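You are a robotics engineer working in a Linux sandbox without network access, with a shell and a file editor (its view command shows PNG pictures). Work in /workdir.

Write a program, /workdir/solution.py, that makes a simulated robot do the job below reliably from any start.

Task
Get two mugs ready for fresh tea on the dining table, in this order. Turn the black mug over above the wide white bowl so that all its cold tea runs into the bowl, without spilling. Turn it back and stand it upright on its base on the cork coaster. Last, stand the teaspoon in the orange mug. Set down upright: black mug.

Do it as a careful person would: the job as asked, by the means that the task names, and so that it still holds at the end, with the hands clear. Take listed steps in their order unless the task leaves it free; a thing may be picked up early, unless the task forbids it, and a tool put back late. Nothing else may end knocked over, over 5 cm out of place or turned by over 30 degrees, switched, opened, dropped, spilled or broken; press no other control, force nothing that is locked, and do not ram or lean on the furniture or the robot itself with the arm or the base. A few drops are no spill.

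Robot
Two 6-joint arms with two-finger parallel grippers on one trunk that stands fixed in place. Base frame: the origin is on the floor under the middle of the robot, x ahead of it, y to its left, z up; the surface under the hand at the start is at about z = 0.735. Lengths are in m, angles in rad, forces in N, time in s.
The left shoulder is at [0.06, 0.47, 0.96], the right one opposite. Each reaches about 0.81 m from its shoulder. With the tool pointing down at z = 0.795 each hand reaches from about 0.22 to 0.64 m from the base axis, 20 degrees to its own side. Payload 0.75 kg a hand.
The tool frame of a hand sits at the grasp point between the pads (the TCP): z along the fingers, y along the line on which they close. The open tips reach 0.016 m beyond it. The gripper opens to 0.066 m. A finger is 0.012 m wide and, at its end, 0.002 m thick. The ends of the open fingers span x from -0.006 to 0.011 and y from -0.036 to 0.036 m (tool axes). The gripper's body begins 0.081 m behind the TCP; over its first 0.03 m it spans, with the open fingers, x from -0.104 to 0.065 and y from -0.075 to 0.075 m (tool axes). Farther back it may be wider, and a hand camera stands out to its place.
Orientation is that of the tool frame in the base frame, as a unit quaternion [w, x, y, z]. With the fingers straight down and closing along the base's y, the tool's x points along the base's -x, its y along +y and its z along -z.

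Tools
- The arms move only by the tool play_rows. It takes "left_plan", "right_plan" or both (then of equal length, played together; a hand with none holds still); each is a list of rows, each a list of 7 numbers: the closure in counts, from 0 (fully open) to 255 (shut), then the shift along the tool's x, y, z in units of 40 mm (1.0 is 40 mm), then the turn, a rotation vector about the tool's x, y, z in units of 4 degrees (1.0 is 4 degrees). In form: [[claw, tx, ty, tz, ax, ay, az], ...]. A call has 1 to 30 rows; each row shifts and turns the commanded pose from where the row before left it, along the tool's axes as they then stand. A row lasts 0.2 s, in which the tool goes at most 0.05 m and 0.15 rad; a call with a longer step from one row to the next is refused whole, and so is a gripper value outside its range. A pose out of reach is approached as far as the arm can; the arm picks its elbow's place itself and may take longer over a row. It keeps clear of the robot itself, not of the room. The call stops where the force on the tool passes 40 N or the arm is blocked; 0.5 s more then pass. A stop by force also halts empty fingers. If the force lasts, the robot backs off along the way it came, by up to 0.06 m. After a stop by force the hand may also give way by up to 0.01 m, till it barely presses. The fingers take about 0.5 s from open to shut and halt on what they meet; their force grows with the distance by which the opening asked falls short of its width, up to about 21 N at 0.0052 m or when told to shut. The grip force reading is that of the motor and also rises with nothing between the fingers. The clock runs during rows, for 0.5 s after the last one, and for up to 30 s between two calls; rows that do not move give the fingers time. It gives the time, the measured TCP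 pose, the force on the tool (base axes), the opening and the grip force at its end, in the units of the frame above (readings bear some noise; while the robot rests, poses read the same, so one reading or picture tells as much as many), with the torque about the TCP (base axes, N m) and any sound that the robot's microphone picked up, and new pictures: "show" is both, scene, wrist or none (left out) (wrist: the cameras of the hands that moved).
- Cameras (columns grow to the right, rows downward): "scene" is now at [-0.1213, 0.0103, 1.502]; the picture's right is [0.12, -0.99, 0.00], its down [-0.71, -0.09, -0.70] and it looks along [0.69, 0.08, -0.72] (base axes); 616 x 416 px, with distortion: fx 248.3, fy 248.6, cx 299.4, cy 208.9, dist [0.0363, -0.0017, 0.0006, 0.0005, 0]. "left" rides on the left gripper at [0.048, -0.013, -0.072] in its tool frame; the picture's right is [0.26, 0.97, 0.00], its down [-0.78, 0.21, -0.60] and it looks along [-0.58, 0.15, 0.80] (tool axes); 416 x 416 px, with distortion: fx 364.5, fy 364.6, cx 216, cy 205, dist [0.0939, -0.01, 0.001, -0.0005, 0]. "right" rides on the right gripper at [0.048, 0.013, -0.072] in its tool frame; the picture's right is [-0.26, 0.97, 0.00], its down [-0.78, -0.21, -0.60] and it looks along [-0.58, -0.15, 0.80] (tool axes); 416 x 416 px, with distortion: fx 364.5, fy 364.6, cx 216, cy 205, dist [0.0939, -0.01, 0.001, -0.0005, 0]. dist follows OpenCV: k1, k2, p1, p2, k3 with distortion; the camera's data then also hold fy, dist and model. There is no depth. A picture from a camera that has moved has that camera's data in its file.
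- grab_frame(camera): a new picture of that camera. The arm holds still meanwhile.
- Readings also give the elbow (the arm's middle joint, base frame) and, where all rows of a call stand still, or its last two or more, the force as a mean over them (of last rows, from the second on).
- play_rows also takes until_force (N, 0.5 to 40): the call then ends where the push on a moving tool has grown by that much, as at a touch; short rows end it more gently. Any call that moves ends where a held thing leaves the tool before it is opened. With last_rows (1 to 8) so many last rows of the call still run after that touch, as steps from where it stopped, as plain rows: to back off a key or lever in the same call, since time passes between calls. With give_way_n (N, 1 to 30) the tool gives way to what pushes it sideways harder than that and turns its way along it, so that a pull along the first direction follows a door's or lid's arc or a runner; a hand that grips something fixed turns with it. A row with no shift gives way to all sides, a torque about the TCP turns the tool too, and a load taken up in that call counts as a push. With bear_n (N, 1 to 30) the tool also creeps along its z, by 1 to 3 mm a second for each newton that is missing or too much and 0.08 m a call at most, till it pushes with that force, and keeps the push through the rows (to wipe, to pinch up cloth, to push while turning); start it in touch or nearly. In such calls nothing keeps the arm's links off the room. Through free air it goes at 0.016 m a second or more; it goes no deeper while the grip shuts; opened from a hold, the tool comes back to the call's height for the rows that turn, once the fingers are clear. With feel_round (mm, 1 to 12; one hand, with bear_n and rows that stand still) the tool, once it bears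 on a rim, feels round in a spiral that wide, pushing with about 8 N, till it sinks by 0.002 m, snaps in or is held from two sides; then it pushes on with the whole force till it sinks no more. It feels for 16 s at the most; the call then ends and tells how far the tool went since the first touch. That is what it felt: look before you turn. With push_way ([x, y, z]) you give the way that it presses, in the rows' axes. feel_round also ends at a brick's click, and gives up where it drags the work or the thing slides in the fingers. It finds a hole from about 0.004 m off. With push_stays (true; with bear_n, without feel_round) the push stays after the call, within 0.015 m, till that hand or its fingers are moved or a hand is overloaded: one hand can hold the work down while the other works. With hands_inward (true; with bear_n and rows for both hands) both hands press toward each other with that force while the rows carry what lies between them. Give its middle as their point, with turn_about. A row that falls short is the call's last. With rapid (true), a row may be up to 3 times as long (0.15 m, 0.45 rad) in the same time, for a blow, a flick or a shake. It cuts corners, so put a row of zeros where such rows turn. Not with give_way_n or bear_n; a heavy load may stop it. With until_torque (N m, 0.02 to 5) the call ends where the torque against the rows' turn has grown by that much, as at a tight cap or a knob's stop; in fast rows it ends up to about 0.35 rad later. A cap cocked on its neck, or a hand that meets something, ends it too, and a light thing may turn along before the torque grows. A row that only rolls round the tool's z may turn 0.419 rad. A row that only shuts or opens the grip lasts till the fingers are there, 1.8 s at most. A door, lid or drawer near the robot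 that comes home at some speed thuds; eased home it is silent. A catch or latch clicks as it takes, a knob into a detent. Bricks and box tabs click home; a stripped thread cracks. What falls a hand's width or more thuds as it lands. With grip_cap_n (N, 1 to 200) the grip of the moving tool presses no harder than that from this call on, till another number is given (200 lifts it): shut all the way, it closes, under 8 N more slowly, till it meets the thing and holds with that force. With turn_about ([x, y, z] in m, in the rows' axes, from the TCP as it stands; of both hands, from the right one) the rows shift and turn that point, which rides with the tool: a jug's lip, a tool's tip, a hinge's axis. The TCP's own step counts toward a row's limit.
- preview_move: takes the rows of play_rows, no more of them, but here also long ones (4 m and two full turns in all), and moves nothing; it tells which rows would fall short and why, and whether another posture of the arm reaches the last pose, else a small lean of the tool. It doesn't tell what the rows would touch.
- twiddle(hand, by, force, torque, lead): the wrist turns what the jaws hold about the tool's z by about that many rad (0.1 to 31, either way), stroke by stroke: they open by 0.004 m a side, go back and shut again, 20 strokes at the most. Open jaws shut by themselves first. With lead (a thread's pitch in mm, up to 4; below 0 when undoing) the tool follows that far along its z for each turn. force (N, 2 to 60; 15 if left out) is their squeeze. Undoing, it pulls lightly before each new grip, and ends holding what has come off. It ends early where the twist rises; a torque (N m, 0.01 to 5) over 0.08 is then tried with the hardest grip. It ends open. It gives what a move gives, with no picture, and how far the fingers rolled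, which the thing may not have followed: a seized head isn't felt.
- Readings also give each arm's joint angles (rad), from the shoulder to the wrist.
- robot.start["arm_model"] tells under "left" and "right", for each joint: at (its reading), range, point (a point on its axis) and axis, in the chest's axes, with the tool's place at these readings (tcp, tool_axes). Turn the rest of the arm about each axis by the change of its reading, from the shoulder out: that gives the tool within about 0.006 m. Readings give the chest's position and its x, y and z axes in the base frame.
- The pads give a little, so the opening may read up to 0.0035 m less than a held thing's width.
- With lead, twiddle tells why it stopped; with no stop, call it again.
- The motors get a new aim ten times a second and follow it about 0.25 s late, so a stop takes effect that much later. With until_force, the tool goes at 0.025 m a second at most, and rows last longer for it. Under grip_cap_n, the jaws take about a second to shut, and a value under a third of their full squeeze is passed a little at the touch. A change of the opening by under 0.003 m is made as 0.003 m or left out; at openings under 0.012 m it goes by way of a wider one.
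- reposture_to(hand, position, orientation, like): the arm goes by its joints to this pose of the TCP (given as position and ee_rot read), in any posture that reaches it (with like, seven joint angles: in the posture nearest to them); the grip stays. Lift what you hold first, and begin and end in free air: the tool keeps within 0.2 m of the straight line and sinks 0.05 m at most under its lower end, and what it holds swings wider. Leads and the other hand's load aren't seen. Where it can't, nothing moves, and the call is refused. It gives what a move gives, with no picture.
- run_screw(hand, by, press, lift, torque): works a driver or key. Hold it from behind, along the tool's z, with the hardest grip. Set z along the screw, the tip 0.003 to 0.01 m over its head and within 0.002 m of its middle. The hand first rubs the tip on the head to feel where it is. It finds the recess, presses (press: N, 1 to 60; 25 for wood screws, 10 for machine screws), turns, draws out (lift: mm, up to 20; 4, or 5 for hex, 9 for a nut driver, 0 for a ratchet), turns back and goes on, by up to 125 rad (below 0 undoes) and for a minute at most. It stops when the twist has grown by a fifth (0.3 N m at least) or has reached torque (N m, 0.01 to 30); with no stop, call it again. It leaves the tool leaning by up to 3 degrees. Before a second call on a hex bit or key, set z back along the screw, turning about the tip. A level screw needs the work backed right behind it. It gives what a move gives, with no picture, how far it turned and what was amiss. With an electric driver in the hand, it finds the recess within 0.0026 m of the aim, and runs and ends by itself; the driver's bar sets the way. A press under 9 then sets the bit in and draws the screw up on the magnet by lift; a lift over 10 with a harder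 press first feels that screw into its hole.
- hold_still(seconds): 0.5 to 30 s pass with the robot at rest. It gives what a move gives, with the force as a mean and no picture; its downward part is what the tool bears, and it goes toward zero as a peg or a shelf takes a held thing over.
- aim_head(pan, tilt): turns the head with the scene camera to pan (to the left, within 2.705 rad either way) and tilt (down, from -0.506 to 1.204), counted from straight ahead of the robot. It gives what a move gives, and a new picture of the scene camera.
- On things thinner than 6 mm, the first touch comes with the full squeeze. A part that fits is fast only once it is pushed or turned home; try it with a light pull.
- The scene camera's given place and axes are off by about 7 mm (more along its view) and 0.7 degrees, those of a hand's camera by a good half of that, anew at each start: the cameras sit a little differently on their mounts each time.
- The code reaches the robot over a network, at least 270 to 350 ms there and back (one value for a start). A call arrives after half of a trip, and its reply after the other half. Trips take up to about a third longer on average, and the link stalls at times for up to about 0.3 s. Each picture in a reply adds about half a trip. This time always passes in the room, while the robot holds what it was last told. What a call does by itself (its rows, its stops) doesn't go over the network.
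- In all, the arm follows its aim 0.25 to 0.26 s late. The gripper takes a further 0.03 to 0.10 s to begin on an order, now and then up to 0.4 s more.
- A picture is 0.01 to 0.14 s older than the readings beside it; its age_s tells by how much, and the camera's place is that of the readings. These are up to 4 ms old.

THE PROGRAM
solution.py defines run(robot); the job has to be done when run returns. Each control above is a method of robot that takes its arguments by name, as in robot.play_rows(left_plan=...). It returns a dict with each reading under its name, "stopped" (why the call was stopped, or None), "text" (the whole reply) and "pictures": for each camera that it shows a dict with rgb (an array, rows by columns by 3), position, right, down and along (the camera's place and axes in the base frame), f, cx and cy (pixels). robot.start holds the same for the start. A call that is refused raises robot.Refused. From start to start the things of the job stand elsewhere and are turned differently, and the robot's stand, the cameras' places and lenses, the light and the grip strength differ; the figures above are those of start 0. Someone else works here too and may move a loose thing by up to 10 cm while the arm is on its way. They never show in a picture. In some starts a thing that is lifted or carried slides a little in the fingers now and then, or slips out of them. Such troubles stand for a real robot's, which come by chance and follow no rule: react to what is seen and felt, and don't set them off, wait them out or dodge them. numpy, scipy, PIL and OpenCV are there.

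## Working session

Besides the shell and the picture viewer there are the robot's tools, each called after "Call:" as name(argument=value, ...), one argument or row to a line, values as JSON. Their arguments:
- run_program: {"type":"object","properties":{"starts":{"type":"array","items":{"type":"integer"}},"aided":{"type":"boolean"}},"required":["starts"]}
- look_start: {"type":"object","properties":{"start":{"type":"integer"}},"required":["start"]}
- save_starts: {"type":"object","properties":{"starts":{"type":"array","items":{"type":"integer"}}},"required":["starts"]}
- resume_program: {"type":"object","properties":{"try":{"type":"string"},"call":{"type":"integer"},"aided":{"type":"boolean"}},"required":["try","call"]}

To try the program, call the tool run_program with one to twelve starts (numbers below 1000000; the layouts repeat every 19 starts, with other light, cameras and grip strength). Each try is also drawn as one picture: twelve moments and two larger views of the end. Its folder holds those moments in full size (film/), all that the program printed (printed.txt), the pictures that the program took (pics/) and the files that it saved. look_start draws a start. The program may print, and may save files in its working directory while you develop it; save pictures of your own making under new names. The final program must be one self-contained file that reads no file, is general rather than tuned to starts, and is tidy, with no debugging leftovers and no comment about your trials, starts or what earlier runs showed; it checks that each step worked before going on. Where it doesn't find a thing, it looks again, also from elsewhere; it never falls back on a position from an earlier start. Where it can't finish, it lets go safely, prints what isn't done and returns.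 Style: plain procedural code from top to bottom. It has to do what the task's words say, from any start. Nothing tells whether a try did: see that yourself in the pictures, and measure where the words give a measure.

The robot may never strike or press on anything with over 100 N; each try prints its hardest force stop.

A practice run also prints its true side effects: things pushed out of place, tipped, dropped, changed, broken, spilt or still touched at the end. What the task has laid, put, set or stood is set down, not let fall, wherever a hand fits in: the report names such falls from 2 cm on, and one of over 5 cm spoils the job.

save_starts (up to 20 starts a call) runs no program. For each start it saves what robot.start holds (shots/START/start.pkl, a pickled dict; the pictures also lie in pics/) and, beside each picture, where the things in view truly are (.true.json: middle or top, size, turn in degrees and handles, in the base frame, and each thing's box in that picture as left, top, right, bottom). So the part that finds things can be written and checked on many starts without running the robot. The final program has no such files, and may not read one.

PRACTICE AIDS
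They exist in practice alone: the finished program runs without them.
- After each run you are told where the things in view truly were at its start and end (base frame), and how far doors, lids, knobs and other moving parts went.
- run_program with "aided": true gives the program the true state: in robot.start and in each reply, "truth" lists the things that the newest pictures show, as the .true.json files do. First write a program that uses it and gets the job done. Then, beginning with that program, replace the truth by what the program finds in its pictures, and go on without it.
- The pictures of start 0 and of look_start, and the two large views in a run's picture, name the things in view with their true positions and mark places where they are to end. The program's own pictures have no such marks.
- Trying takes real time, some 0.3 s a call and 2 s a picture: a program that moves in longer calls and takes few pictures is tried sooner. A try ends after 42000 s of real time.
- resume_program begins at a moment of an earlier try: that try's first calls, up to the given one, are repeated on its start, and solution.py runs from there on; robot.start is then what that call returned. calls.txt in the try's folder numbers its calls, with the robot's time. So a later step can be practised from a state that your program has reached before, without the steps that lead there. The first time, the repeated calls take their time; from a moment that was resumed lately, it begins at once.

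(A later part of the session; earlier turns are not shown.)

```bash
cd /workdir; cat src/b.py
```

```text
# ---------------------------------------------------------------- finding the things

LIGHT, RED, YELLOW, SEEN = range(4)
STEP = 0.001
CLUTTER_AREA = (0.25, 0.95, -0.75, 0.75)

# How each round thing looks. A line holds a feature, a height above the table, the radii of a level
# ring about the thing's axis, a value of the feature that is wrong there, one that is right, and a weight.
LOOKS = {
    "black mug": [(LIGHT, 0.092, 0.036, 0.039, -0.3, -0.9, 2.0), (LIGHT, 0.092, 0.026, 0.033, -1.0, -0.45, 1.5),
                  (LIGHT, 0.092, 0.042, 0.047, -0.9, -0.4, 0.5), (RED, 0.092, 0.0, 0.033, 0.35, 0.18, 1.0),
                  (YELLOW, 0.092, 0.0, 0.033, 0.01, 0.05, 1.5), (LIGHT, 0.01, 0.0, 0.028, -0.4, -0.8, 2.0)],
    "orange mug": [(YELLOW, 0.105, 0.0, 0.037, 0.1, 0.23, 2.0), (RED, 0.105, 0.0, 0.037, 0.15, 0.3, 1.0),
                   (YELLOW, 0.105, 0.045, 0.054, 0.2, 0.05, 1.5), (LIGHT, 0.105, 0.04, 0.043, -0.3, -0.8, 1.0),
                   (YELLOW, 0.04, 0.0, 0.03, 0.04, 0.16, 1.0), (RED, 0.04, 0.0, 0.03, 0.25, 0.4, 1.0)],
    "bowl": [(RED, 0.076, 0.068, 0.085, 0.2, 0.05, 3.0), (LIGHT, 0.076, 0.068, 0.085, -0.9, -0.4, 1.0),
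             (RED, 0.076, 0.0, 0.068, 0.35, 0.2, 2.0), (RED, 0.076, 0.089, 0.1, 0.1, 0.25, 1.0)],
    "coaster": [(YELLOW, 0.006, 0.0, 0.046, 0.06, 0.18, 2.0), (RED, 0.006, 0.0, 0.046, 0.42, 0.3, 1.0),
                (LIGHT, 0.006, 0.0, 0.046, -0.9, -0.5, 1.0), (YELLOW, 0.006, 0.049, 0.06, 0.17, 0.05, 1.5)],
    "tub": [(YELLOW, 0.14, 0.0, 0.06, -0.1, -0.35, 2.0), (YELLOW, 0.14, 0.064, 0.074, -0.35, -0.1, 1.0),
            (YELLOW, 0.0, 0.0, 0.04, -0.1, -0.35, 1.0)],
}

# For each thing: the score at which it counts as found, the hand that has to get to it, and that hand's range.
WANTED = {"black mug": (0.7, "left", 0.72), "orange mug": (0.68, "right", 0.78), "bowl": (0.8, "left", 0.82),
          "coaster": (0.8, "left", 0.72), "teaspoon": (0.34, "right", 0.65), "tub": (0.6, "right", 0.8)}


def around(centre, reach):
    return centre[0] - reach, centre[0] + reach, centre[1] - reach, centre[1] + reach


def grown(area, margin):
    return area[0] - margin, area[1] + margin, area[2] - margin, area[3] + margin


def tall_things():
    return [name for name in ("black mug", "orange mug", "bowl", "tub") if name in S["things"]]


def covered(view, name, at, points):
    """Which points lie, in a view, within the outline of the named round thing standing at `at`."""
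    radius, height = SIZE[name]
    rims = [at + (radius + 0.003) * heading(angle) + UP * z for angle in rad(np.arange(0, 360, 15)) for z in (0, height)]
    outline = np.zeros(view["rgb"].shape[:2], np.float32)
    cv2.fillConvexPoly(outline, cv2.convexHull(np.clip(project(view, np.array(rims)), -2000, 2000).round().astype(np.int32)), 1)
    return sample(view, outline, points)


def features_at(views, points, in_the_way=()):
    """Light, red, yellow and whether it is seen, for a 2-D array of points, from the first view that shows each."""
    values = np.zeros(points.shape[:2] + (4,), np.float32)
    for view in views:
        shown = sample(view, view["features"], points)
        for name in in_the_way:
            shown *= 1 - covered(view, name, S["things"][name]["at"], points)[..., None]
        values += (1 - values[..., SEEN:]) * shown
    values[..., :SEEN] /= np.maximum(values[..., SEEN:], 1e-3)
    return values


def mean_under(shape, values, seen):
    """The mean of values under a shape, for each place of the shape. What is hidden counts a little, as one half."""
    shape = (shape / shape.sum()).astype(np.float32)
    weight = np.maximum(seen, 0.25)
    return cv2.filter2D(seen * values + (weight - seen) * 0.5, -1, shape) / cv2.filter2D(weight, -1, shape)


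def best_place(name, scores, points, margin):
    """The point with the highest score, leaving out a margin and what is out of the hand's range."""
    _, hand, limit = WANTED[name]
    scores, points = scores[margin:-margin, margin:-margin], points[margin:-margin, margin:-margin]
    scores = np.where(np.hypot(points[..., 0] - SHOULDER[hand][0], points[..., 1] - SHOULDER[hand][1]) < limit, scores, -1)
    best = np.unravel_index(scores.argmax(), scores.shape)
    return dict(at=points[best].copy(), score=scores[best])


def find_round(name, views, area, floor):
    """The place that looks most like the named round thing standing at the height floor, with a score from 0 to 1."""
    margin = round(max(line[3] for line in LOOKS[name]) / STEP)
    radii = np.hypot(*np.mgrid[-margin:margin + 1, -margin:margin + 1]) * STEP
    points = plane(grown(area, margin * STEP), floor, STEP)
    in_the_way = tall_things() if name == "coaster" else ()
    layers = {z: features_at(views, points + UP * z, in_the_way) for z in {line[1] for line in LOOKS[name]}}
    total = 0
    for feature, z, inner, outer, wrong, right, weight in LOOKS[name]:
        fits = np.clip((layers[z][..., feature] - wrong) / (right - wrong), 0.02, 1)
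        total = total + weight * np.log(mean_under((radii >= inner) & (radii <= outer), fits, layers[z][..., SEEN]))
    return best_place(name, np.exp(total / sum(line[-1] for line in LOOKS[name])), points, margin)


def find_handle(views, at):
    """The direction of the black mug's handle: where its loop would cover dark pixels beside the body."""
    loop = np.array([[0.047, 0.077], [0.057, 0.078], [0.067, 0.075], [0.073, 0.066], [0.073, 0.055], [0.07, 0.044], [0.063, 0.033], [0.051, 0.025]])
    angles = rad(np.arange(-180, 180, 4))
    ways = np.array([heading(a) for a in angles])
    points = at + ways[:, None] * loop[:, :1] + UP * loop[:, 1:]
    dark, total = 0.3, 1.0
    for view in views:
        values = features_at([view], points)
        counts = values[..., SEEN] * (1 - covered(view, "black mug", at, points))
        dark = dark + (counts * np.clip((-0.25 - values[..., LIGHT]) / 0.5, 0, 1) * (values[..., RED] < 0.4)).sum(1)
        total = total + counts.sum(1)
    return angles[ndimage.gaussian_filter1d(dark / total, 1, mode="wrap").argmax()]


def handle_width(along):
    """The width of the teaspoon's handle at a distance from the spoon's middle toward its bowl."""
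    return np.interp(along, [-0.06, 0.027], [0.0146, 0.0066])


def spoon_shapes(angle, step):
    """The teaspoon's outline with its bowl toward angle, and the bands to its left and right."""
    count = round(0.08 / step)
    x, y = np.mgrid[-count:count + 1, -count:count + 1] * step
    along, across = x * np.cos(angle) + y * np.sin(angle), y * np.cos(angle) - x * np.sin(angle)
    handle = np.maximum(abs(across) - handle_width(along) / 2, abs(along + 0.02) - 0.049)
    distance = np.minimum(handle, (np.hypot((along - 0.048) / 0.021, across / 0.0145) - 1) * 0.016)
    inside = np.clip(0.5 - distance / step, 0, 1) * np.where(along < 0.027, 1, 0.6)
    band = np.clip(0.5 + (0.004 - abs(distance - 0.005)) / step, 0, 1)
    return [(shape / shape.sum()).astype(np.float32) for shape in (inside, band * (across >= 0), band * (across <= 0))]


def match_spoon(views, area, step, angles):
    """The best place and direction for the teaspoon: steel grey within its outline, and bare cloth on both sides."""
    margin, height = round(0.08 / step), 0.006
    table = plane(grown(area, margin * step), TABLE, step)
    points = table + UP * height
    steel, foreign, total = 0.002, 0.006, 0.01
    for view in views:
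        light, red, yellow, seen = features_at([view], points).transpose(2, 0, 1)
        for name in tall_things():
            seen = seen * (1 - covered(view, name, S["things"][name]["at"], points))
        rays = points - view["position"]
        weight = cv2.erode(seen, np.ones((2 * round(0.006 / step) + 1,) * 2)) * view["f"] / 250 / np.linalg.norm(rays, axis=-1)
        white = whiteness(points - rays * height / rays[..., 2:])
        shade = cv2.medianBlur(np.clip(128 + 100 * light, 0, 255).astype(np.uint8), 2 * round(0.025 / step) + 1) / np.float32(100) - 1.28
        grey = np.clip(1.3 - (abs(red) + abs(yellow)) / 0.3, 0, 1) * (1 - white + white * np.clip(abs(light - shade) / 0.2 - 0.25, 0, 1))
        not_cloth = np.max([grey, (-light - 0.9) / 0.4, (yellow - 0.08) / 0.1, white * (red - 0.22) / 0.2], 0)
        steel, foreign, total = steel + weight * grey, foreign + weight * np.minimum(not_cloth, 1), total + weight
    steel, foreign = (steel / total).astype(np.float32), (foreign / total).astype(np.float32)
    places = []
    for angle in angles:
        inside, left, right = spoon_shapes(angle, step)
        left, right = cv2.filter2D(foreign, -1, left), cv2.filter2D(foreign, -1, right)
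        scores = cv2.filter2D(steel, -1, inside) - 0.8 * np.maximum(left, right) - 0.2 * np.minimum(left, right)
        places.append(dict(best_place("teaspoon", scores, table, margin), angle=angle))
    return max(places, key=lambda place: place["score"])


def find_spoon(views, area):
    rough = match_spoon(views, area, 0.002, rad(np.arange(0, 360, 5)))
    return match_spoon(views, around(rough["at"], 0.012), STEP, rough["angle"] + rad(np.arange(-5, 5.1)))


def find(name, views, near=False):
    """Look for a thing in the views, near its last place or anywhere. Remember and return it, or None."""
    last = S["things"].get(name, dict(at=UP * TABLE))["at"]
    area = around(last, 0.13) if near else WORK_AREA
    thing = find_spoon(views, area) if name == "teaspoon" else find_round(name, views, area, last[2])
    expected = np.linalg.norm(thing["at"] - last) < 0.025
    if thing["score"] < WANTED[name][0] * (0.86 if expected else 1):
        return None
    if name == "black mug":
        thing["angle"] = find_handle(views, thing["at"])
    S["things"][name] = thing
    return thing


def map_clutter(view):
    """For each centimetre of the table, the distance to the nearest large dark thing that isn't part of the job."""
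    values = features_at([view], plane(CLUTTER_AREA, TABLE, 0.01), tall_things())
    dark = (values[..., LIGHT] < -0.35) & (values[..., SEEN] > 0.5)
    large = ndimage.binary_opening(ndimage.binary_closing(dark), np.hypot(*np.mgrid[-4:5, -4:5]) < 4.6)
    S["clutter"] = ndimage.distance_transform_edt(~large) * 0.01 if large.any() else np.ones(large.shape)


def mug_outlines(eye, bases, ups):
    """Points on the outline that the black mug shows to an eye, and outward normals, for each of many poses."""
    radius, height = SIZE["black mug"]
    side = np.cross(ups, eye - bases)
    side /= np.linalg.norm(side, axis=1, keepdims=True)
    axes = np.stack([side, np.cross(side, ups), ups], 1)
    arc = [(np.cos(angle), np.sin(angle)) for angle in rad(np.arange(10, 171, 10))]
    wall = [(s, z) for s in (-1, 1) for z in np.linspace(0.01, height - 0.005, 10)]
    points = ([[0.036 * c, 0.036 * s, 0.002] for c, s in arc] + [[radius * c, -radius * s, height] for c, s in arc]
              + [[radius * s, 0, z] for s, z in wall])
    normals = [[c, 0.7 * s, -0.7 * s] for c, s in arc] + [[c, -0.7 * s, 0.7 * s] for c, s in arc] + [[s, 0, 0] for s, _ in wall]
    return bases[:, None] + np.array(points) @ axes, np.array(normals) @ axes


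def match_held_mug(views, pivot, base, up):
    """The turn about the pivot, and the new place of its base, that fit the held mug to its dark outline."""
    images = [cv2.GaussianBlur(np.log(view["rgb"][..., 0].astype(np.float32) + 25), (0, 0), 0.6) for view in views]
    spread = np.array([0.2, 0.2, 1e-6, 0.004, 0.004, 0.004])
    noise, best = np.random.default_rng(0), np.zeros(6)
    for scale, gap in ((1, 0.006), (0.5, 0.004), (0.25, 0.004), (0.1, 0.004)):
        trials = best + np.r_[np.zeros((1, 6)), noise.normal(size=(3000, 6))] * spread * scale
        turns = to_matrix(trials[:, :3])
        bases = pivot + turns @ (base - pivot) + trials[:, 3:]
        score = -0.004 * ((trials / spread) ** 2).sum(1)
        for view, image in zip(views, images):
            points, normals = mug_outlines(view["position"], bases, turns @ up)
            outside, inside = points + gap * normals, points - gap * normals
            contrast = np.clip(sample(view, image, outside) - sample(view, image, inside), -0.2, 0.7)
            seen = sample(view, view["clear"], outside) * sample(view, view["clear"], inside)
            score += (seen * contrast + (1 - seen) * 0.3).mean(1)
        i = score.argmax()
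        best = trials[i]
    return turns[i], bases[i]


def shows_tea(views, at):
    """Whether the bottom of the white bowl at `at` is brown."""
    values = features_at(views, plane(around(at, 0.025), TABLE + 0.02, 0.002))
    return ((values[..., YELLOW] > 0.11) * values[..., SEEN]).sum() > 0.25 * values[..., SEEN].sum()


def shows_spoon(before, after, at):
    """Whether a handle has come to lean on the rim of the orange mug at `at`, between two views from one place."""
    line = np.linspace([0.026, 0.085], [0.044, 0.125], 9)
    points = at + np.array([heading(angle) for angle in rad(np.arange(0, 360, 4))])[:, None] * line[:, :1] + UP * line[:, 1:]
    old, new = features_at([before], points), features_at([after], points)
    change = np.minimum(abs(new - old)[..., :SEEN].sum(-1), 0.6) * old[..., SEEN] * new[..., SEEN]
    return change.mean(1).max() > 0.3
```

```bash
cd /workdir; cat src/c.py
```

```text
# ---------------------------------------------------------------- moving

def play(hand, poses):
    """Command a hand through poses, given as its readings would give them."""
    arm = S[hand]
    p, R = arm["aim"]
    rows, aims = [], []
    for p2, R2 in poses:
        turn = to_vector(R.T @ R2)
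        count = int(max(np.linalg.norm(p2 - p) / 0.045, np.linalg.norm(turn) / 0.14)) + 1
        for i in range(count):
            shift = (R @ to_matrix(turn * i / count)).T @ (p2 - p) / count
            rows.append([arm["claw"]] + np.r_[shift / 0.04, turn / count / rad(4)].tolist())
            aims.append((p + (p2 - p) * (i + 1) / count, R @ to_matrix(turn * (i + 1) / count)))
        p, R = p2, R2
    for i in range(0, len(rows), 30):
        call("play_rows", **{hand + "_plan": rows[i:i + 30]})
        if S["reply"]["stopped"]:
            arm.update(aim=read_pose(hand), sag=np.zeros(6), lean=np.zeros(6))
            raise RuntimeError(f"the {hand} arm was stopped ({S['reply']['stopped']})")
        arm["aim"] = aims[i:i + 30][-1]


def set_claw(hand, claw):
    S[hand]["claw"] = claw
    play(hand, [S[hand]["aim"]] * 3)


def follow(hand, path, learn=True):
    """Take the joints along a path, commanding ahead of it by their sag and play. The sag is learnt at the end."""
    arm = S[hand]
    before, poses = joints(hand), []
    for q in path:
        arm["lean"] = np.clip(arm["lean"] + (q - before) / 0.005, -1, 1)
        poses.append(forward(hand, np.clip(q - arm["offset"] + arm["sag"] + PLAY * arm["lean"], LOWEST + 0.02, HIGHEST - 0.02)))
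        before = q
    play(hand, poses)
    if learn:
        arm["sag"] = np.clip(arm["sag"] + np.clip(path[-1] - joints(hand), -0.03, 0.03), -0.09, 0.09)


def relax(hand):
    """Stop pushing, and stay in place."""
    S[hand]["lean"] = np.zeros(6)
    follow(hand, [joints(hand)], learn=False)


def joint_path(hand, poses):
    """The joint angles for a list of poses, without jumps from the present ones."""
    path = [joints(hand)]
    for p, R in poses:
        path.append(path[-1] + wrap(joints_for(hand, p, R) - path[-1]))
    return path[1:]


def between(start, end, speed):
    """Poses on the straight way from one pose to another, speed (m) or a tenth of a radian apart."""
    (p, R), (p2, R2) = start, end
    turn = to_vector(R.T @ R2)
    count = int(max(np.linalg.norm(p2 - p) / speed, np.linalg.norm(turn) / 0.1)) + 1
    return [(p + (p2 - p) * t, R @ to_matrix(turn * t)) for t in np.arange(1, count + 1) / count]


def bearing(hand, at):
    return np.arctan2(at[1] - SHOULDER[hand][1], at[0] - SHOULDER[hand][0])


def wrist_from_shoulder(hand, p, R):
    return p - R[:, 2] * HAND - S[hand]["shift"] - SHOULDER[hand]


def reach_of(hand, p, R):
    return np.linalg.norm(wrist_from_shoulder(hand, p, R))


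def within_reach(hand, p, R, limit=EASY_REACH):
    """The position p, drawn level toward the shoulder until the wrist is within the limit."""
    wrist = wrist_from_shoulder(hand, p, R)
    level = np.hypot(wrist[0], wrist[1])
    excess = max(0, level - np.sqrt(max(limit ** 2 - wrist[2] ** 2, 0.01)))
    return p - np.r_[wrist[:2], 0] / level * excess


def above(hand, p, R, height):
    """The position at a height above p, drawn in where the arm would have to stretch farther than for p."""
    return within_reach(hand, p + UP * height, R, max(EASY_REACH, reach_of(hand, p, R)))


def go_straight(hand, p, R, speed=0.025, within=0.01):
    """Move in a straight line, and make up for what the soft joints fall short."""
    path = joint_path(hand, between(pose(hand), (p, R), speed))
    follow(hand, path)
    for _ in range(3):
        if np.linalg.norm(pose(hand)[0] - p) < within:
            break
        follow(hand, path[-1:])


def turn_joints(hand, end, step=0.06):
    """Turn all joints evenly to the given angles, by at most step in each row."""
    start = joints(hand)
    follow(hand, np.linspace(start, end, int(abs(end - start).max() / step) + 2)[1:])


def swing(hand, p, R):
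    """Go to a pose by turning the joints; for long ways high above the table."""
    turn_joints(hand, joints_for(hand, p, R), 0.12)


def rise(hand, height):
    p, R = pose(hand)
    if p[2] < height - 0.015:
        go_straight(hand, above(hand, p, R, height - p[2]), R, 0.02, 0.02)


def lower_to_touch(hand, p, R, beyond):
    """Go down in short steps toward a pose, and at most beyond it, until the hand is held up and its push grows."""
    free = 8.0
    for z in np.arange(pose(hand)[0][2] - 0.0025, p[2] - beyond, -0.0025):
        before = pose(hand)[0][2]
        follow(hand, joint_path(hand, [(np.r_[p[:2], z], R)]), learn=False)
        push = S["reply"][hand + "_ft_force"][2]
        if before - pose(hand)[0][2] > 0.0015:
            free = min(push, 9.0)
        elif push > free + 3.5:
            relax(hand)
            return
    raise RuntimeError(f"the {hand} hand did not touch down")


def loaded(hand):
    return len(S[hand]["load"]) > 0


def grips(hand):
    """Whether the shut fingers bear on something."""
    return 0.002 < opening(hand) < 0.02 and S["reply"][hand + "_grasp_force"] > 8


def check_grip(hand):
    if not grips(hand):
        raise RuntimeError(f"the {hand} hand has no grip")


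def release(hand, way):
    """Open the fingers half way, and move off."""
    S[hand]["load"] = NOTHING
    set_claw(hand, 130)
    p, R = pose(hand)
    go_straight(hand, p + way, R, 0.012, 0.03)


def park(hand):
    """Take a hand up and out of the scene camera's view. The mug stays upright, and an empty hand opens."""
    rise(hand, 1.0)
    if hand == "left" and loaded(hand):
        turn_joints(hand, np.r_[0, joints(hand)[1:]])
    else:
        S[hand]["claw"] = 255 if loaded(hand) else 0
        swing(hand, SHOULDER[hand] + [0.21, 0.0, 0.19], tool_axes(0, np.pi / 2))


def watch(hand, at):
    """Point the empty hand's camera at a place, from that hand's own side."""
    azimuth = bearing(hand, at)
    R = tool_axes(azimuth, rad(72))
    out = np.clip(np.linalg.norm((at - SHOULDER[hand])[:2]) - 0.38, 0.2, 0.42)
    rise(hand, 1.0)
    swing(hand, SHOULDER[hand] + out * heading(azimuth) + UP * 0.055, R)


# ---------------------------------------------------------------- rating poses

def clearance(balls, ignore=None):
    """How far each sphere is from the mugs and the bowl on the table, and from the robot's own platform."""
    x, y, z, r = np.moveaxis(balls, -1, 0)
    gap = np.maximum(x - 0.18, z - 0.84)
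    for name in tall_things():
        if name != ignore:
            at, (radius, height) = S["things"][name]["at"], SIZE[name]
            aside = np.hypot(x - at[0], y - at[1]) - radius - (0.04 if "mug" in name else 0)
            over = z - at[2] - height
            gap = np.minimum(gap, np.where((aside > 0) & (over > 0), np.hypot(aside, over), np.maximum(aside, over)))
    return gap - r


def crowding(p, R, ignore=None, width=0.035):
    """A cost for a hand coming near anything. The clutter's height isn't known, so it is taken to widen upward."""
    balls = placed(hand_balls(width), p, R)
    cells = (balls[:, :2] - CLUTTER_AREA[::2]).T / 0.01
    overhang = 0.28 * np.minimum(balls[:, 2] - TABLE, 0.25)
    clutter = ndimage.map_coordinates(S["clutter"], cells, order=1, mode="nearest") - balls[:, 3] - overhang
    gap = min(clearance(balls, ignore).min(), (balls[8:, 2] - balls[8:, 3]).min() - TABLE)
    return (max(0, 0.025 - gap) / 0.008) ** 2 + (max(0, 0.04 - clutter.min()) / 0.035) ** 2


def strain(hand, p, R, limit=EASY_REACH):
    """A cost for an arm stretched beyond the limit, a straight wrist and joints near their ends."""
    q = joints_for(hand, p, R) - S[hand]["offset"]
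    room = np.minimum(q - LOWEST, HIGHEST - q).min()
    return ((max(0, reach_of(hand, p, R) - limit) / 0.012) ** 2 + (max(0, rad(25) - q[4]) / rad(4)) ** 2
            + (max(0, rad(12) - room) / rad(2)) ** 2)
```

```bash
cd /workdir; cat src/d.py
```

```text
# ---------------------------------------------------------------- looking

def search(name):
    """Find a thing: with the scene camera, again with the hands out of the way, then from elsewhere."""
    thing = find(name, [scene_view()])
    if not thing:
        for hand in HANDS:
            park(hand)
        for pan in (0.3, -0.3, 0.0):
            call("aim_head", pan=pan, tilt=0.87)
            thing = find(name, [scene_view()]) or thing
    for hand in (WANTED[name][1], OTHER[WANTED[name][1]]):
        if not thing and not loaded(hand):
            for x, y in ((0.3, 0.3), (0.3, 0.08), (0.45, 0.05), (0.45, 0.22)):
                swing(hand, np.array([x, -SENSE[hand] * y, 1.06]), tool_axes(0, rad(105)))
                thing = find(name, [wrist_view(hand)])
                if thing:
                    break
            park(hand)
    if not thing:
        raise RuntimeError(f"the {name} was not found")
    return thing


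def place_of(name):
    return (S["things"].get(name) or search(name))["at"]


def still_there(name, views, shift, turn=np.pi):
    """Look at a thing again, note its place, and tell whether that is the same as before."""
    before = S["things"][name]
    now = find(name, views, near=True) or find(name, views)
    if not now:
        del S["things"][name]
        raise RuntimeError(f"the {name} is out of sight")
    return np.linalg.norm(now["at"] - before["at"]) <= shift and abs(wrap(now.get("angle", 0) - before.get("angle", 0))) <= turn


def survey():
    if not align_to_cloth(picture_of("scene"), 3):
        raise RuntimeError("the squares of the tablecloth were not found")
    for hand in HANDS:
        wrist_view(hand)
        park(hand)
    call("aim_head", pan=0.0, tilt=0.87)
    for name in ("bowl", "black mug", "orange mug", "coaster", "teaspoon"):
        search(name)
    view = scene_view()
    find("tub", [view])
    map_clutter(view)


# ---------------------------------------------------------------- holding the black mug

PINCH_PITCH = rad(65)
PINCH_DEPTH = 0.027


def pinch_pose(at, azimuth, side):
    """The left hand's pose with the rim of the mug at `at` between its fingers; side 1 is the mug's left."""
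    R = tool_axes(azimuth, PINCH_PITCH, np.pi)
    tip = at + side * 0.036 * heading(azimuth + np.pi / 2) + 0.008 * heading(azimuth) + UP * (SIZE["black mug"][1] - PINCH_DEPTH)
    return tip - R @ FINGERTIP, R


def pinch_azimuths(at, side):
    """The wrist has the roll to turn the mug over only if the hand points off the arm's plane, away from the pinch."""
    return bearing("left", at) - side * rad(np.arange(15, 165, 5))


def choose_pinch(mug):
    options = []
    for side in (1, -1):
        for azimuth in pinch_azimuths(mug["at"], side):
            p, R = pinch_pose(mug["at"], azimuth, side)
            handle = abs(wrap(mug["angle"] - azimuth - side * np.pi / 2))
            cost = strain("left", p, R, EASY_REACH - 0.01) + crowding(p, R, "black mug") + (2.5 if side < 0 else 0)
            cost += (max(0, rad(70) - handle) / rad(10)) ** 2 + (max(0, handle - rad(115)) / rad(35)) ** 2
            cost += (abs(wrap(azimuth - bearing("left", mug["at"]))) / rad(100)) ** 2
            options.append((cost, azimuth, side))
    return min(options)[1:]


def note_hold(base, up, handle):
    """Remember how the mug sits in the left hand, from the place of its base and the ways of its axis and handle."""
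    p, R = pose("left")
    base, up, handle = R.T @ (base - p), R.T @ up, R.T @ handle
    S["hold"].update(base=base, up=up, handle=handle)
    S["left"]["load"] = np.array([np.r_[base + up * 0.026, 0.047], np.r_[base + up * 0.066, 0.047],
                                  np.r_[base + up * 0.05 + handle * 0.052, 0.03]])


def mug_tilt(R):
    """How far the held mug is from upright when the left hand has the axes R."""
    return np.arccos(np.clip((R @ S["hold"]["up"])[2], -1, 1))


def measure_hold(views):
    """See how the mug has swung and slid in the fingers."""
    hold, (p, R) = S["hold"], pose("left")
    turn, base = match_held_mug(views, p + R @ FINGERTIP / 2, p + R @ hold["base"], R @ hold["up"])
    note_hold(base, turn @ R @ hold["up"], turn @ R @ hold["handle"])


def pick_up_mug():
    search("black mug")
    for _ in range(5):
        mug = S["things"]["black mug"]
        azimuth, side = choose_pinch(mug)
        p, R = pinch_pose(mug["at"], azimuth, side)
        rise("left", 0.95)
        swing("left", above("left", p, R, 0.15), R)
        if still_there("black mug", both_views("left"), 0.012, rad(12)):
            mug = S["things"]["black mug"]
            p, R = pinch_pose(mug["at"], azimuth, side)
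            go_straight("left", p + UP * 0.05, R, within=0.004)
            if still_there("black mug", both_views("left"), 0.008):
                break
    else:
        raise RuntimeError("the black mug does not stay in one place")
    at = S["things"]["black mug"]["at"]
    p, R = pinch_pose(at, azimuth, side)
    S["left"]["claw"] = 130
    go_straight("left", p + UP * 0.04, R, within=0.003)
    go_straight("left", p, R, 0.008, 0.005)
    set_claw("left", 255)
    check_grip("left")
    S["hold"] = dict(side=side, taken_from=at)
    note_hold(at, UP, heading(mug["angle"]))
    del S["things"]["black mug"]
    S["left"]["sag"][1] -= rad(1)
    p, R = pose("left")
    go_straight("left", p + UP * 0.04, R, 0.01, 0.008)
    check_grip("left")


def carry(p, R):
    """Bring the upright mug to a pose, its base well above the bowl's rim on the way."""
    height = TABLE + 0.2
    limit = max(EASY_REACH, reach_of("left", p, R))
    rise("left", height)
    check_grip("left")
    poses = between(pose("left"), (np.r_[p[:2], max(p[2], height)], R), 0.025)
    follow("left", joint_path("left", [(within_reach("left", p2, R2, limit), R2) for p2, R2 in poses]))
    check_grip("left")
    go_straight("left", p, R, 0.02, 0.006)
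    check_grip("left")


# ---------------------------------------------------------------- emptying the black mug

def pour_poses(bowl, azimuth, early, reach):
    """Poses that turn the mug over with its lip above the bowl, the mug's tilt in each, and their cost.

    The hand rolls by half a turn while it swings from pointing down to pointing up. The more of that
    swing comes early, the farther the lip gets. While the tea runs, the arm may stretch to reach.
    """
    hold, (radius, height) = S["hold"], SIZE["black mug"]
    balls = np.r_[hand_balls(0.006), S["left"]["load"]]
    heights = np.arange(0.82, 1.12, 0.004)
    axes, places, tilts, limits = [], [], [], []
    for t in np.linspace(0, 1, 49):
        pitch = np.interp(t, [0, 0.3, 0.65, 1], [PINCH_PITCH, PINCH_PITCH * (0.8 - 0.4 * early), 0, rad(-48)])
        R = tool_axes(azimuth, pitch, np.pi + hold["side"] * np.pi * t)
        up, tilt = R @ hold["up"], mug_tilt(R)
        limit = np.interp(tilt, rad([20, 50, 85, 115]), [EASY_REACH, reach, reach, EASY_REACH])
        lip = R @ hold["base"] + up * height + up * (radius * up[2] + 0.008) / max(np.sin(tilt), 0.6)
        p = within_reach("left", np.r_[bowl[:2] - lip[:2], 0.92], R, limit)
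        trial = placed(balls, np.r_[p[:2], 0], R) + heights[:, None, None] * np.r_[UP, 0]
        gaps = np.minimum(clearance(trial), trial[..., 2] - trial[..., 3] - TABLE - 0.015).min(1)
        places.append(np.r_[bowl[:2] - lip[:2], heights[np.argmax(gaps > 0.026)]])
        axes.append(R)
        tilts.append(tilt)
        limits.append(limit)
    places = np.array(places)
    places[:, 2] = ndimage.gaussian_filter1d(ndimage.maximum_filter1d(places[:, 2], 3), 1.5, mode="nearest")

    # The shoulder must keep off its stop, and it may only sink: it is too weak to lift the stretched arm.
    poses, miss, shoulder = [], 0, HIGHEST[1] - rad(8)
    for place, R, tilt, limit in list(zip(places, axes, tilts, limits))[::-1]:
        p = within_reach("left", place, R, limit)
        while joints_for("left", p, R)[1] > shoulder + rad(0.05):
            p = within_reach("left", p + 0.001 * (UP - heading(bearing("left", p))), R, limit)
        shoulder = joints_for("left", p, R)[1]
        if rad(55) < tilt < rad(125):
            miss = max(miss, np.linalg.norm((p - place)[:2]))
        poses.insert(0, (p, R))
    cost = (max(0, miss - 0.02) / 0.012) ** 2 + (reach - EASY_REACH) / 0.006 + early
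    return poses, np.maximum.accumulate(tilts), cost + max(strain("left", p, R, reach) for p, R in poses)


def choose_pour(bowl):
    options = [pour_poses(bowl, bearing("left", bowl) - S["hold"]["side"] * rad(off), early, EASY_REACH + more)
               for off in (20, 25, 30, 40) for early in (0, 1) for more in (0, 0.015, 0.03)]
    return min(options, key=lambda option: option[2])[:2]


def tip_mug(path, tilts, angle, rate):
    """Tip the mug on along the planned joint angles, up to an angle and by rate in each row."""
    now, angle = mug_tilt(pose("left")[1]), min(angle, tilts[-1])
    angles = np.linspace(now, angle, int(abs(angle - now) / rate) + 2)[1:]
    stretch = np.stack([np.interp(angles, tilts, joint) for joint in path.T], 1)
    stretch[:, 1] = np.maximum.accumulate(np.maximum(stretch[:, 1], joints("left")[1]))
    follow("left", stretch)
    check_grip("left")


def turn_back(path):
    """Turn the mug upright with the arm drawn in. The hand is folded back to relieve the shoulder while that lifts."""
    q = joints("left")
    wrists = path[abs(path[:, 5] - q[5]).argmin()::-1, 3:]
    drawn_in = path[0, :3] + rad([0, -13, 13])
    if q[1] > path[0, 1]:
        turn_joints("left", np.r_[q[:4], rad(115), q[5]])
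        turn_joints("left", np.r_[drawn_in[0], drawn_in[1] - rad(2), q[2] - rad(1), wrists[0]])
    follow("left", np.c_[np.linspace(joints("left")[:3], drawn_in, len(wrists) + 1)[1:], wrists])
    check_grip("left")


def begin_pouring():
    """Bring the mug over the bowl, and tip it as far as the tea stays in."""
    watch("right", place_of("bowl"))
    for _ in range(4):
        poses, tilts = choose_pour(S["things"]["bowl"]["at"])
        path = np.array([joints_for("left", p, R) for p, R in poses])
        carry(*poses[0])
        if still_there("bowl", both_views("right"), 0.012):
            tip_mug(path, tilts, rad(25), rad(3))
            if still_there("bowl", both_views("right"), 0.02):
                S["hold"]["pour"] = path, tilts, [(45, 3), (80, 1.3), (112, 1.3), (140, 3.5), (180, 3.5)]
                return
    raise RuntimeError("the bowl does not stay in one place")


def finish_pouring():
    """Go through the stages (an angle and a rate, in degrees) that are left, and turn the mug back."""
    path, tilts, stages = S["hold"]["pour"]
    while stages:
        tip_mug(path, tilts, *rad(stages[0]))
        stages.pop(0)
    call("hold_still", seconds=1.5)
    turn_back(path)
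    del S["hold"]["pour"]


def empty_mug():
    if not loaded("left"):
        pick_up_mug()
    if "pour" not in S["hold"]:
        begin_pouring()
    finish_pouring()
    if not shows_tea(both_views("right"), S["things"]["bowl"]["at"]):
        raise RuntimeError("no tea shows in the bowl")


# ---------------------------------------------------------------- standing the black mug on the coaster

def stand_pose(at, azimuth, share):
    """The left hand's pose that stands the mug at `at`, making up for that share of its tilt in the fingers."""
    R = tool_axes(azimuth, PINCH_PITCH, np.pi)
    R = to_matrix(share * np.cross(R @ S["hold"]["up"], UP)) @ R
    return at + UP * 0.036 * np.sin(mug_tilt(R)) - R @ S["hold"]["base"], R


def choose_stand(at):
    options = []
    for i, azimuth in enumerate(pinch_azimuths(at, S["hold"]["side"])[:18]):
        for share in (1, 0.75, 0.5, 0.25, 0):
            p, R = stand_pose(at, azimuth, share)
            gap = clearance(placed(S["left"]["load"], p, R)).min()
            cost = strain("left", p, R, 0.555) + crowding(p, R) + (max(0, 0.02 - gap) / 0.008) ** 2
            options.append((cost + (mug_tilt(R) / rad(7)) ** 2 + 0.02 * i, azimuth, share))
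    return min(options)[1:]


def set_mug_down(at, azimuth, share):
    p, R = stand_pose(at, azimuth, share)
    go_straight("left", p + UP * 0.018, R, 0.015, 0.003)
    check_grip("left")
    lower_to_touch("left", p, R, 0.025)
    S["things"]["black mug"] = dict(at=at)
    release("left", UP * 0.06)


def put_mug_on_coaster():
    watch("right", place_of("coaster"))
    for _ in range(4):
        top = S["things"]["coaster"]["at"] + UP * SIZE["coaster"][1]
        p, R = stand_pose(top, *choose_stand(top))
        carry(above("left", p, R, 0.11), R)
        views = both_views("right")
        measure_hold(views)
        if still_there("coaster", views, 0.012):
            azimuth, share = choose_stand(top)
            p, R = stand_pose(top, azimuth, share)
            go_straight("left", above("left", p, R, 0.11), R)
            go_straight("left", p + UP * 0.045, R, 0.015, 0.005)
            check_grip("left")
            views = both_views("right")
            measure_hold(views)
            if still_there("coaster", views, 0.012):
                return set_mug_down(S["things"]["coaster"]["at"] + UP * SIZE["coaster"][1], azimuth, share)
    raise RuntimeError("the coaster does not stay in one place")


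def stand_mug():
    for tolerance in (0.011, 0.015, 0.022):
        if not loaded("left"):
            pick_up_mug()
        put_mug_on_coaster()
        park("left")
        views = both_views("right")
        still_there("black mug", views, tolerance)
        find("coaster", views)
        if np.linalg.norm((S["things"]["black mug"]["at"] - S["things"]["coaster"]["at"])[:2]) < tolerance:
            return
    raise RuntimeError("the black mug is not on the middle of the coaster")
```

```bash
cd /workdir; cat src/e.py
```

```text
# ---------------------------------------------------------------- standing the teaspoon in the orange mug

HANDLE_END = 0.016 - SPOON_HALF


def spoon_grip_pose(spoon, along, lean, roll):
    """The right hand's pose with its fingertips on the table, for a grip: a place along the spoon, a lean and a roll."""
    R = tool_axes(spoon["angle"], np.pi / 2 - lean, roll)
    tip = spoon["at"] + heading(spoon["angle"]) * along + UP * 0.006 * abs(np.sin(lean))
    return tip - R @ FINGERTIP, R


def spoon_in_hand(spoon, p, R):
    """The tip of the spoon's bowl and the spoon's direction, in the frame of the hand that takes it."""
    way = heading(spoon["angle"])
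    return dict(tip=R.T @ (spoon["at"] + way * SPOON_HALF + UP * 0.007 - p), way=R.T @ way)


def fit_for_mug(grip):
    """Only a hand that holds the handle's end and leans back can reach the spoon down to the mug's floor."""
    along, lean, _ = grip
    return along == HANDLE_END and lean > 0


def choose_insertion(held):
    """A cost, and the right hand's pose that holds the spoon a little aslant in the orange mug, down at its floor."""
    at = S["things"]["orange mug"]["at"]
    lean = np.arcsin(held["way"][2])
    options = []
    for azimuth in bearing("right", at) + rad(np.arange(-90, 31, 10)):
        for slant in rad([12, 20]):
            R = tool_axes(azimuth, lean + slant, 0 if held["way"][0] > 0 else np.pi)
            p = at + UP * 0.01 - heading(azimuth) * 0.05 * np.tan(slant) - R @ held["tip"]
            cost = sum(strain("right", p + UP * z, R) + crowding(p + UP * z, R, "orange mug", 0.02) for z in (0, 0.12))
            options.append((cost + ((lean + slant - rad(40)) / rad(20)) ** 2, p, R))
    return min(options, key=lambda option: option[0])


def descent_cost(spoon, grip):
    """A cost for the open right hand coming down to a grip on the spoon."""
    p, R = spoon_grip_pose(spoon, *grip)
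    stages = [(p, 0.04), (p + UP * 0.04, 0.066), (p + UP * 0.14, 0.066), (above("right", p, R, 0.28), 0.066)]
    return max(strain("right", p2, R) for p2, _ in stages) + max(crowding(p2, R, width=width) for p2, width in stages)


def choose_spoon_grip(spoon):
    """The best grip. One that is not fit for the mug costs a detour, as the spoon must then be laid down again."""
    options = [(along, lean, roll) for along in (HANDLE_END, -0.03, -0.01, 0.012)
               for lean in rad([-35, -20, -5, 5, 15, 25, 35]) for roll in (0, np.pi)]
    onward = {grip: choose_insertion(spoon_in_hand(spoon, *spoon_grip_pose(spoon, *grip)))[0]
              for grip in options if fit_for_mug(grip)}
    detour = min(onward.values()) + 3
    return min(options, key=lambda grip: descent_cost(spoon, grip) + (grip[1] / rad(30)) ** 4 + onward.get(grip, detour))


def choose_free_place():
    """A place where the held spoon can be laid down and then taken by the end of its handle."""
    grip, taken_from = S["spoon"]["grip"], S["spoon"]["taken_from"]
    options = []
    for at in plane((0.32, 0.45, -0.42, -0.1), TABLE, 0.04).reshape(-1, 3):
        for turn in rad([0, -45, 45, -90, 90, -135, 135, 180]):
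            place = dict(at=at, angle=taken_from["angle"] + turn)
            outline = np.array([np.r_[at + heading(place["angle"]) * along, 0.015] for along in (-0.06, 0, 0.06)])
            if clearance(outline).min() > 0.02:
                cost = descent_cost(place, grip) + min(descent_cost(place, (HANDLE_END, rad(20), roll)) for roll in (0, np.pi))
                options.append((cost + 0.3 * abs(turn) + 3 * np.linalg.norm(at - taken_from["at"]), place))
    return min(options, key=lambda option: option[0], default=(0, taken_from))[1]


def pick_up_spoon():
    search("teaspoon")
    for _ in range(5):
        spoon = S["things"]["teaspoon"]
        grip = choose_spoon_grip(spoon)
        p, R = spoon_grip_pose(spoon, *grip)
        rise("right", 1.02)
        swing("right", above("right", p, R, 0.28), R)
        wrist_view("right")
        go_straight("right", p + UP * 0.14, R)
        if still_there("teaspoon", both_views("right"), 0.012, rad(15)):
            p, R = spoon_grip_pose(S["things"]["teaspoon"], *grip)
            go_straight("right", p + UP * 0.04, R, within=0.004)
            if still_there("teaspoon", both_views("right"), 0.008, rad(10)):
                break
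    else:
        raise RuntimeError("the teaspoon does not stay in one place")
    spoon = S["things"]["teaspoon"]
    p, R = spoon_grip_pose(spoon, *grip)
    S["right"]["claw"] = 110
    go_straight("right", p + UP * 0.008, R, 0.01, 0.003)
    lower_to_touch("right", p, R, 0.02)
    set_claw("right", 255)
    if abs(opening("right") - handle_width(grip[0])) > 0.0022:
        raise RuntimeError("the fingers have not shut on the teaspoon's handle")
    held = S["spoon"] = dict(spoon_in_hand(spoon, *pose("right")), grip=grip, taken_from=spoon)
    S["right"]["load"] = np.array([np.r_[held["tip"] - held["way"] * back, 0.015] for back in np.linspace(0.015, 0.115, 5)])
    go_straight("right", p + UP * 0.05, R, 0.01)
    check_grip("right")


def lay_spoon_down(place):
    p, R = spoon_grip_pose(place, *S["spoon"]["grip"])
    rise("right", 1.03)
    swing("right", above("right", p, R, 0.28), R)
    go_straight("right", p + UP * 0.04, R)
    go_straight("right", p + UP * 0.01, R, 0.01, 0.004)
    check_grip("right")
    lower_to_touch("right", p, R, 0.02)
    S["things"]["teaspoon"] = place
    release("right", UP * 0.06)
    park("right")


def stand_spoon():
    park("right")
    watch("left", search("orange mug")["at"])
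    before = wrist_view("left")
    for _ in range(3):
        if not loaded("right"):
            pick_up_spoon()
        if fit_for_mug(S["spoon"]["grip"]):
            break
        lay_spoon_down(choose_free_place())
    else:
        raise RuntimeError("there is no room to take the teaspoon by its handle")
    for _ in range(4):
        rise("right", 1.03)
        check_grip("right")
        _, p, R = choose_insertion(S["spoon"])
        swing("right", within_reach("right", p + UP * 0.19 - R[:, 2] * [0.08, 0.08, 0], R), R)
        go_straight("right", p + UP * 0.125, R, within=0.004)
        check_grip("right")
        if still_there("orange mug", both_views("left"), 0.006):
            break
    else:
        raise RuntimeError("the orange mug does not stay in one place")
    go_straight("right", p + UP * 0.05, R, 0.012, 0.004)
    go_straight("right", p, R, 0.008, 0.004)
    check_grip("right")
    release("right", -R[:, 2] * 0.07 + UP * 0.01)
    park("right")
    if not shows_spoon(before, wrist_view("left"), S["things"]["orange mug"]["at"]):
        raise RuntimeError("the teaspoon does not show in the orange mug")


# ---------------------------------------------------------------- the job

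def recover():
    """After a trouble: keep what is still firmly held, and take the empty hands up."""
    call("hold_still", seconds=1.5)
    for hand in HANDS:
        relax(hand)
        if not (loaded(hand) and grips(hand)):
            S[hand]["load"] = NOTHING
            set_claw(hand, min(S[hand]["claw"], 110))
    for hand in HANDS:
        if not loaded(hand):
            park(hand)


def put_everything_down():
    """Put what is still held back where it was taken from, and take the hands away."""
    recover()
    if loaded("left"):
        if "pour" in S["hold"]:
            finish_pouring()
        at = S["hold"]["taken_from"]
        azimuth, share = choose_stand(at)
        p, R = stand_pose(at, azimuth, share)
        carry(above("left", p, R, 0.11), R)
        set_mug_down(at, azimuth, share)
        park("left")
    if loaded("right"):
        lay_spoon_down(S["spoon"]["taken_from"])


def attempt(step):
    """Do a step, and after a trouble begin it again. Tell whether it got done."""
    for tries in range(8):
        try:
            if tries:
                recover()
            step()
            return True
        except (RuntimeError, S["robot"].Refused) as trouble:
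            print("Trouble:", trouble)
    return False


def run(robot):
    begin(robot)
    steps = [(survey, "find the things"), (empty_mug, "empty the black mug into the bowl"),
             (stand_mug, "stand the black mug on the coaster"), (stand_spoon, "stand the teaspoon in the orange mug")]
    while steps and attempt(steps[0][0]):
        steps.pop(0)
    if not attempt(put_everything_down):
        print("The hands could not be taken away.")
    print("Not done: " + "; ".join(words for _, words in steps) if steps else "The job is done.")
```

```bash
cd /workdir; ls runs/021_start2000 runs/021_start2000/pics | head -150; cat runs/021_start2000/printed.txt; cut -c1-200 runs/021_start2000/calls.txt | sed -n 60,140p
```

```text
runs/021_start2000:
calls.txt
film
film.png
pics
printed.txt
solution.py

runs/021_start2000/pics:
000_left.json
000_left.png
000_right.json
000_right.png
000_scene.json
000_scene.png
002_right.json
002_right.png
005_scene.json
005_scene.png
008_left.json
008_left.png
009_scene.json
009_scene.png
011_left.json
011_left.png
012_scene.json
012_scene.png
024_right.json
024_right.png
025_scene.json
025_scene.png
027_right.json
027_right.png
028_scene.json
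028_scene.png
044_right.json
044_right.png
045_scene.json
045_scene.png
050_right.json
050_right.png
051_scene.json
051_scene.png
054_right.json
054_right.png
055_scene.json
055_scene.png
072_right.json
072_right.png
073_scene.json
073_scene.png
075_scene.json
075_scene.png
077_left.json
077_left.png
078_scene.json
078_scene.png
081_right.json
081_right.png
083_right.json
083_right.png
084_scene.json
084_scene.png
086_right.json
086_right.png
087_scene.json
087_scene.png
099_scene.json
099_scene.png
101_left.json
101_left.png
102_scene.json
102_scene.png
104_right.json
104_right.png
107_right.json
107_right.png
108_scene.json
108_scene.png
110_right.json
110_right.png
111_scene.json
111_scene.png
114_right.json
114_right.png
116_right.json
116_right.png
117_scene.json
117_scene.png
119_right.json
119_right.png
120_scene.json
120_scene.png
148_scene.json
148_scene.png
150_right.json
150_right.png
152_right.json
152_right.png
153_scene.json
153_scene.png
155_right.json
155_right.png
156_scene.json
156_scene.png
167_scene.json
167_scene.png
169_left.json
169_left.png
170_scene.json
170_scene.png
172_right.json
172_right.png
174_right.json
174_right.png
175_scene.json
175_scene.png
177_right.json
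177_right.png
178_scene.json
178_scene.png
189_scene.json
189_scene.png
191_left.json
191_left.png
192_scene.json
192_scene.png
194_right.json
194_right.png
196_right.json
196_right.png
197_scene.json
197_scene.png
199_right.json
199_right.png
200_scene.json
200_scene.png
211_scene.json
211_scene.png
213_left.json
213_left.png
214_scene.json
214_scene.png
216_right.json
216_right.png
218_right.json
218_right.png
219_scene.json
219_scene.png
221_right.json
Trouble: the teaspoon is out of sight
Trouble: the teaspoon is out of sight
Trouble: the teaspoon is out of sight
Trouble: the teaspoon is out of sight
Trouble: the teaspoon is out of sight
Trouble: the teaspoon is out of sight
Trouble: the teaspoon is out of sight
Trouble: the teaspoon is out of sight
Not done: stand the teaspoon in the orange mug
60 124.2 s play_rows
61 124.6 s grab_frame
62 129.1 s play_rows
63 129.5 s grab_frame
64 130.2 s grab_frame
65 137.4 s play_rows
66 137.9 s grab_frame
67 140.2 s play_rows
68 140.5 s grab_frame
69 141.1 s grab_frame
70 143.6 s play_rows
71 144.1 s grab_frame
72 144.8 s grab_frame
73 150.0 s hold_still
74 151.0 s play_rows
75 152.5 s play_rows
76 153.6 s play_rows
77 155.0 s play_rows
78 158.7 s play_rows
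79 161.8 s play_rows
80 166.8 s play_rows
81 167.8 s play_rows
82 168.2 s grab_frame
83 172.8 s play_rows
84 173.4 s grab_frame
85 174.2 s grab_frame
86 181.0 s play_rows
87 181.4 s grab_frame
88 183.7 s play_rows
89 184.1 s grab_frame
90 184.8 s grab_frame
91 187.2 s play_rows
92 187.6 s grab_frame
93 188.2 s grab_frame
94 192.5 s play_rows
95 193.9 s play_rows
96 194.2 s grab_frame
97 196.7 s play_rows
98 197.1 s grab_frame
99 197.7 s grab_frame
100 200.2 s play_rows
101 200.6 s grab_frame
102 201.2 s grab_frame
103 203.8 s play_rows
104 204.8 s play_rows
105 205.9 s play_rows
106 206.9 s play_rows
107 208.0 s play_rows
108 209.0 s play_rows
109 210.1 s play_rows
110 211.1 s play_rows
111 212.8 s play_rows
112 214.6 s play_rows
113 218.3 s play_rows
114 219.8 s play_rows
115 222.7 s play_rows
116 224.4 s play_rows
117 225.4 s play_rows
118 226.4 s play_rows
119 227.4 s play_rows
120 228.5 s play_rows
121 229.5 s play_rows
122 230.7 s play_rows
123 233.2 s play_rows
124 235.0 s play_rows
125 237.9 s play_rows
126 242.8 s play_rows
127 243.1 s grab_frame
128 250.2 s play_rows
129 250.5 s grab_frame
130 252.8 s play_rows
131 253.3 s grab_frame
132 253.9 s grab_frame
133 256.6 s play_rows
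134 257.0 s grab_frame
135 257.5 s grab_frame
136 262.7 s hold_still
137 263.8 s play_rows
138 265.2 s play_rows
139 266.4 s play_rows
140 267.9 s play_rows
```

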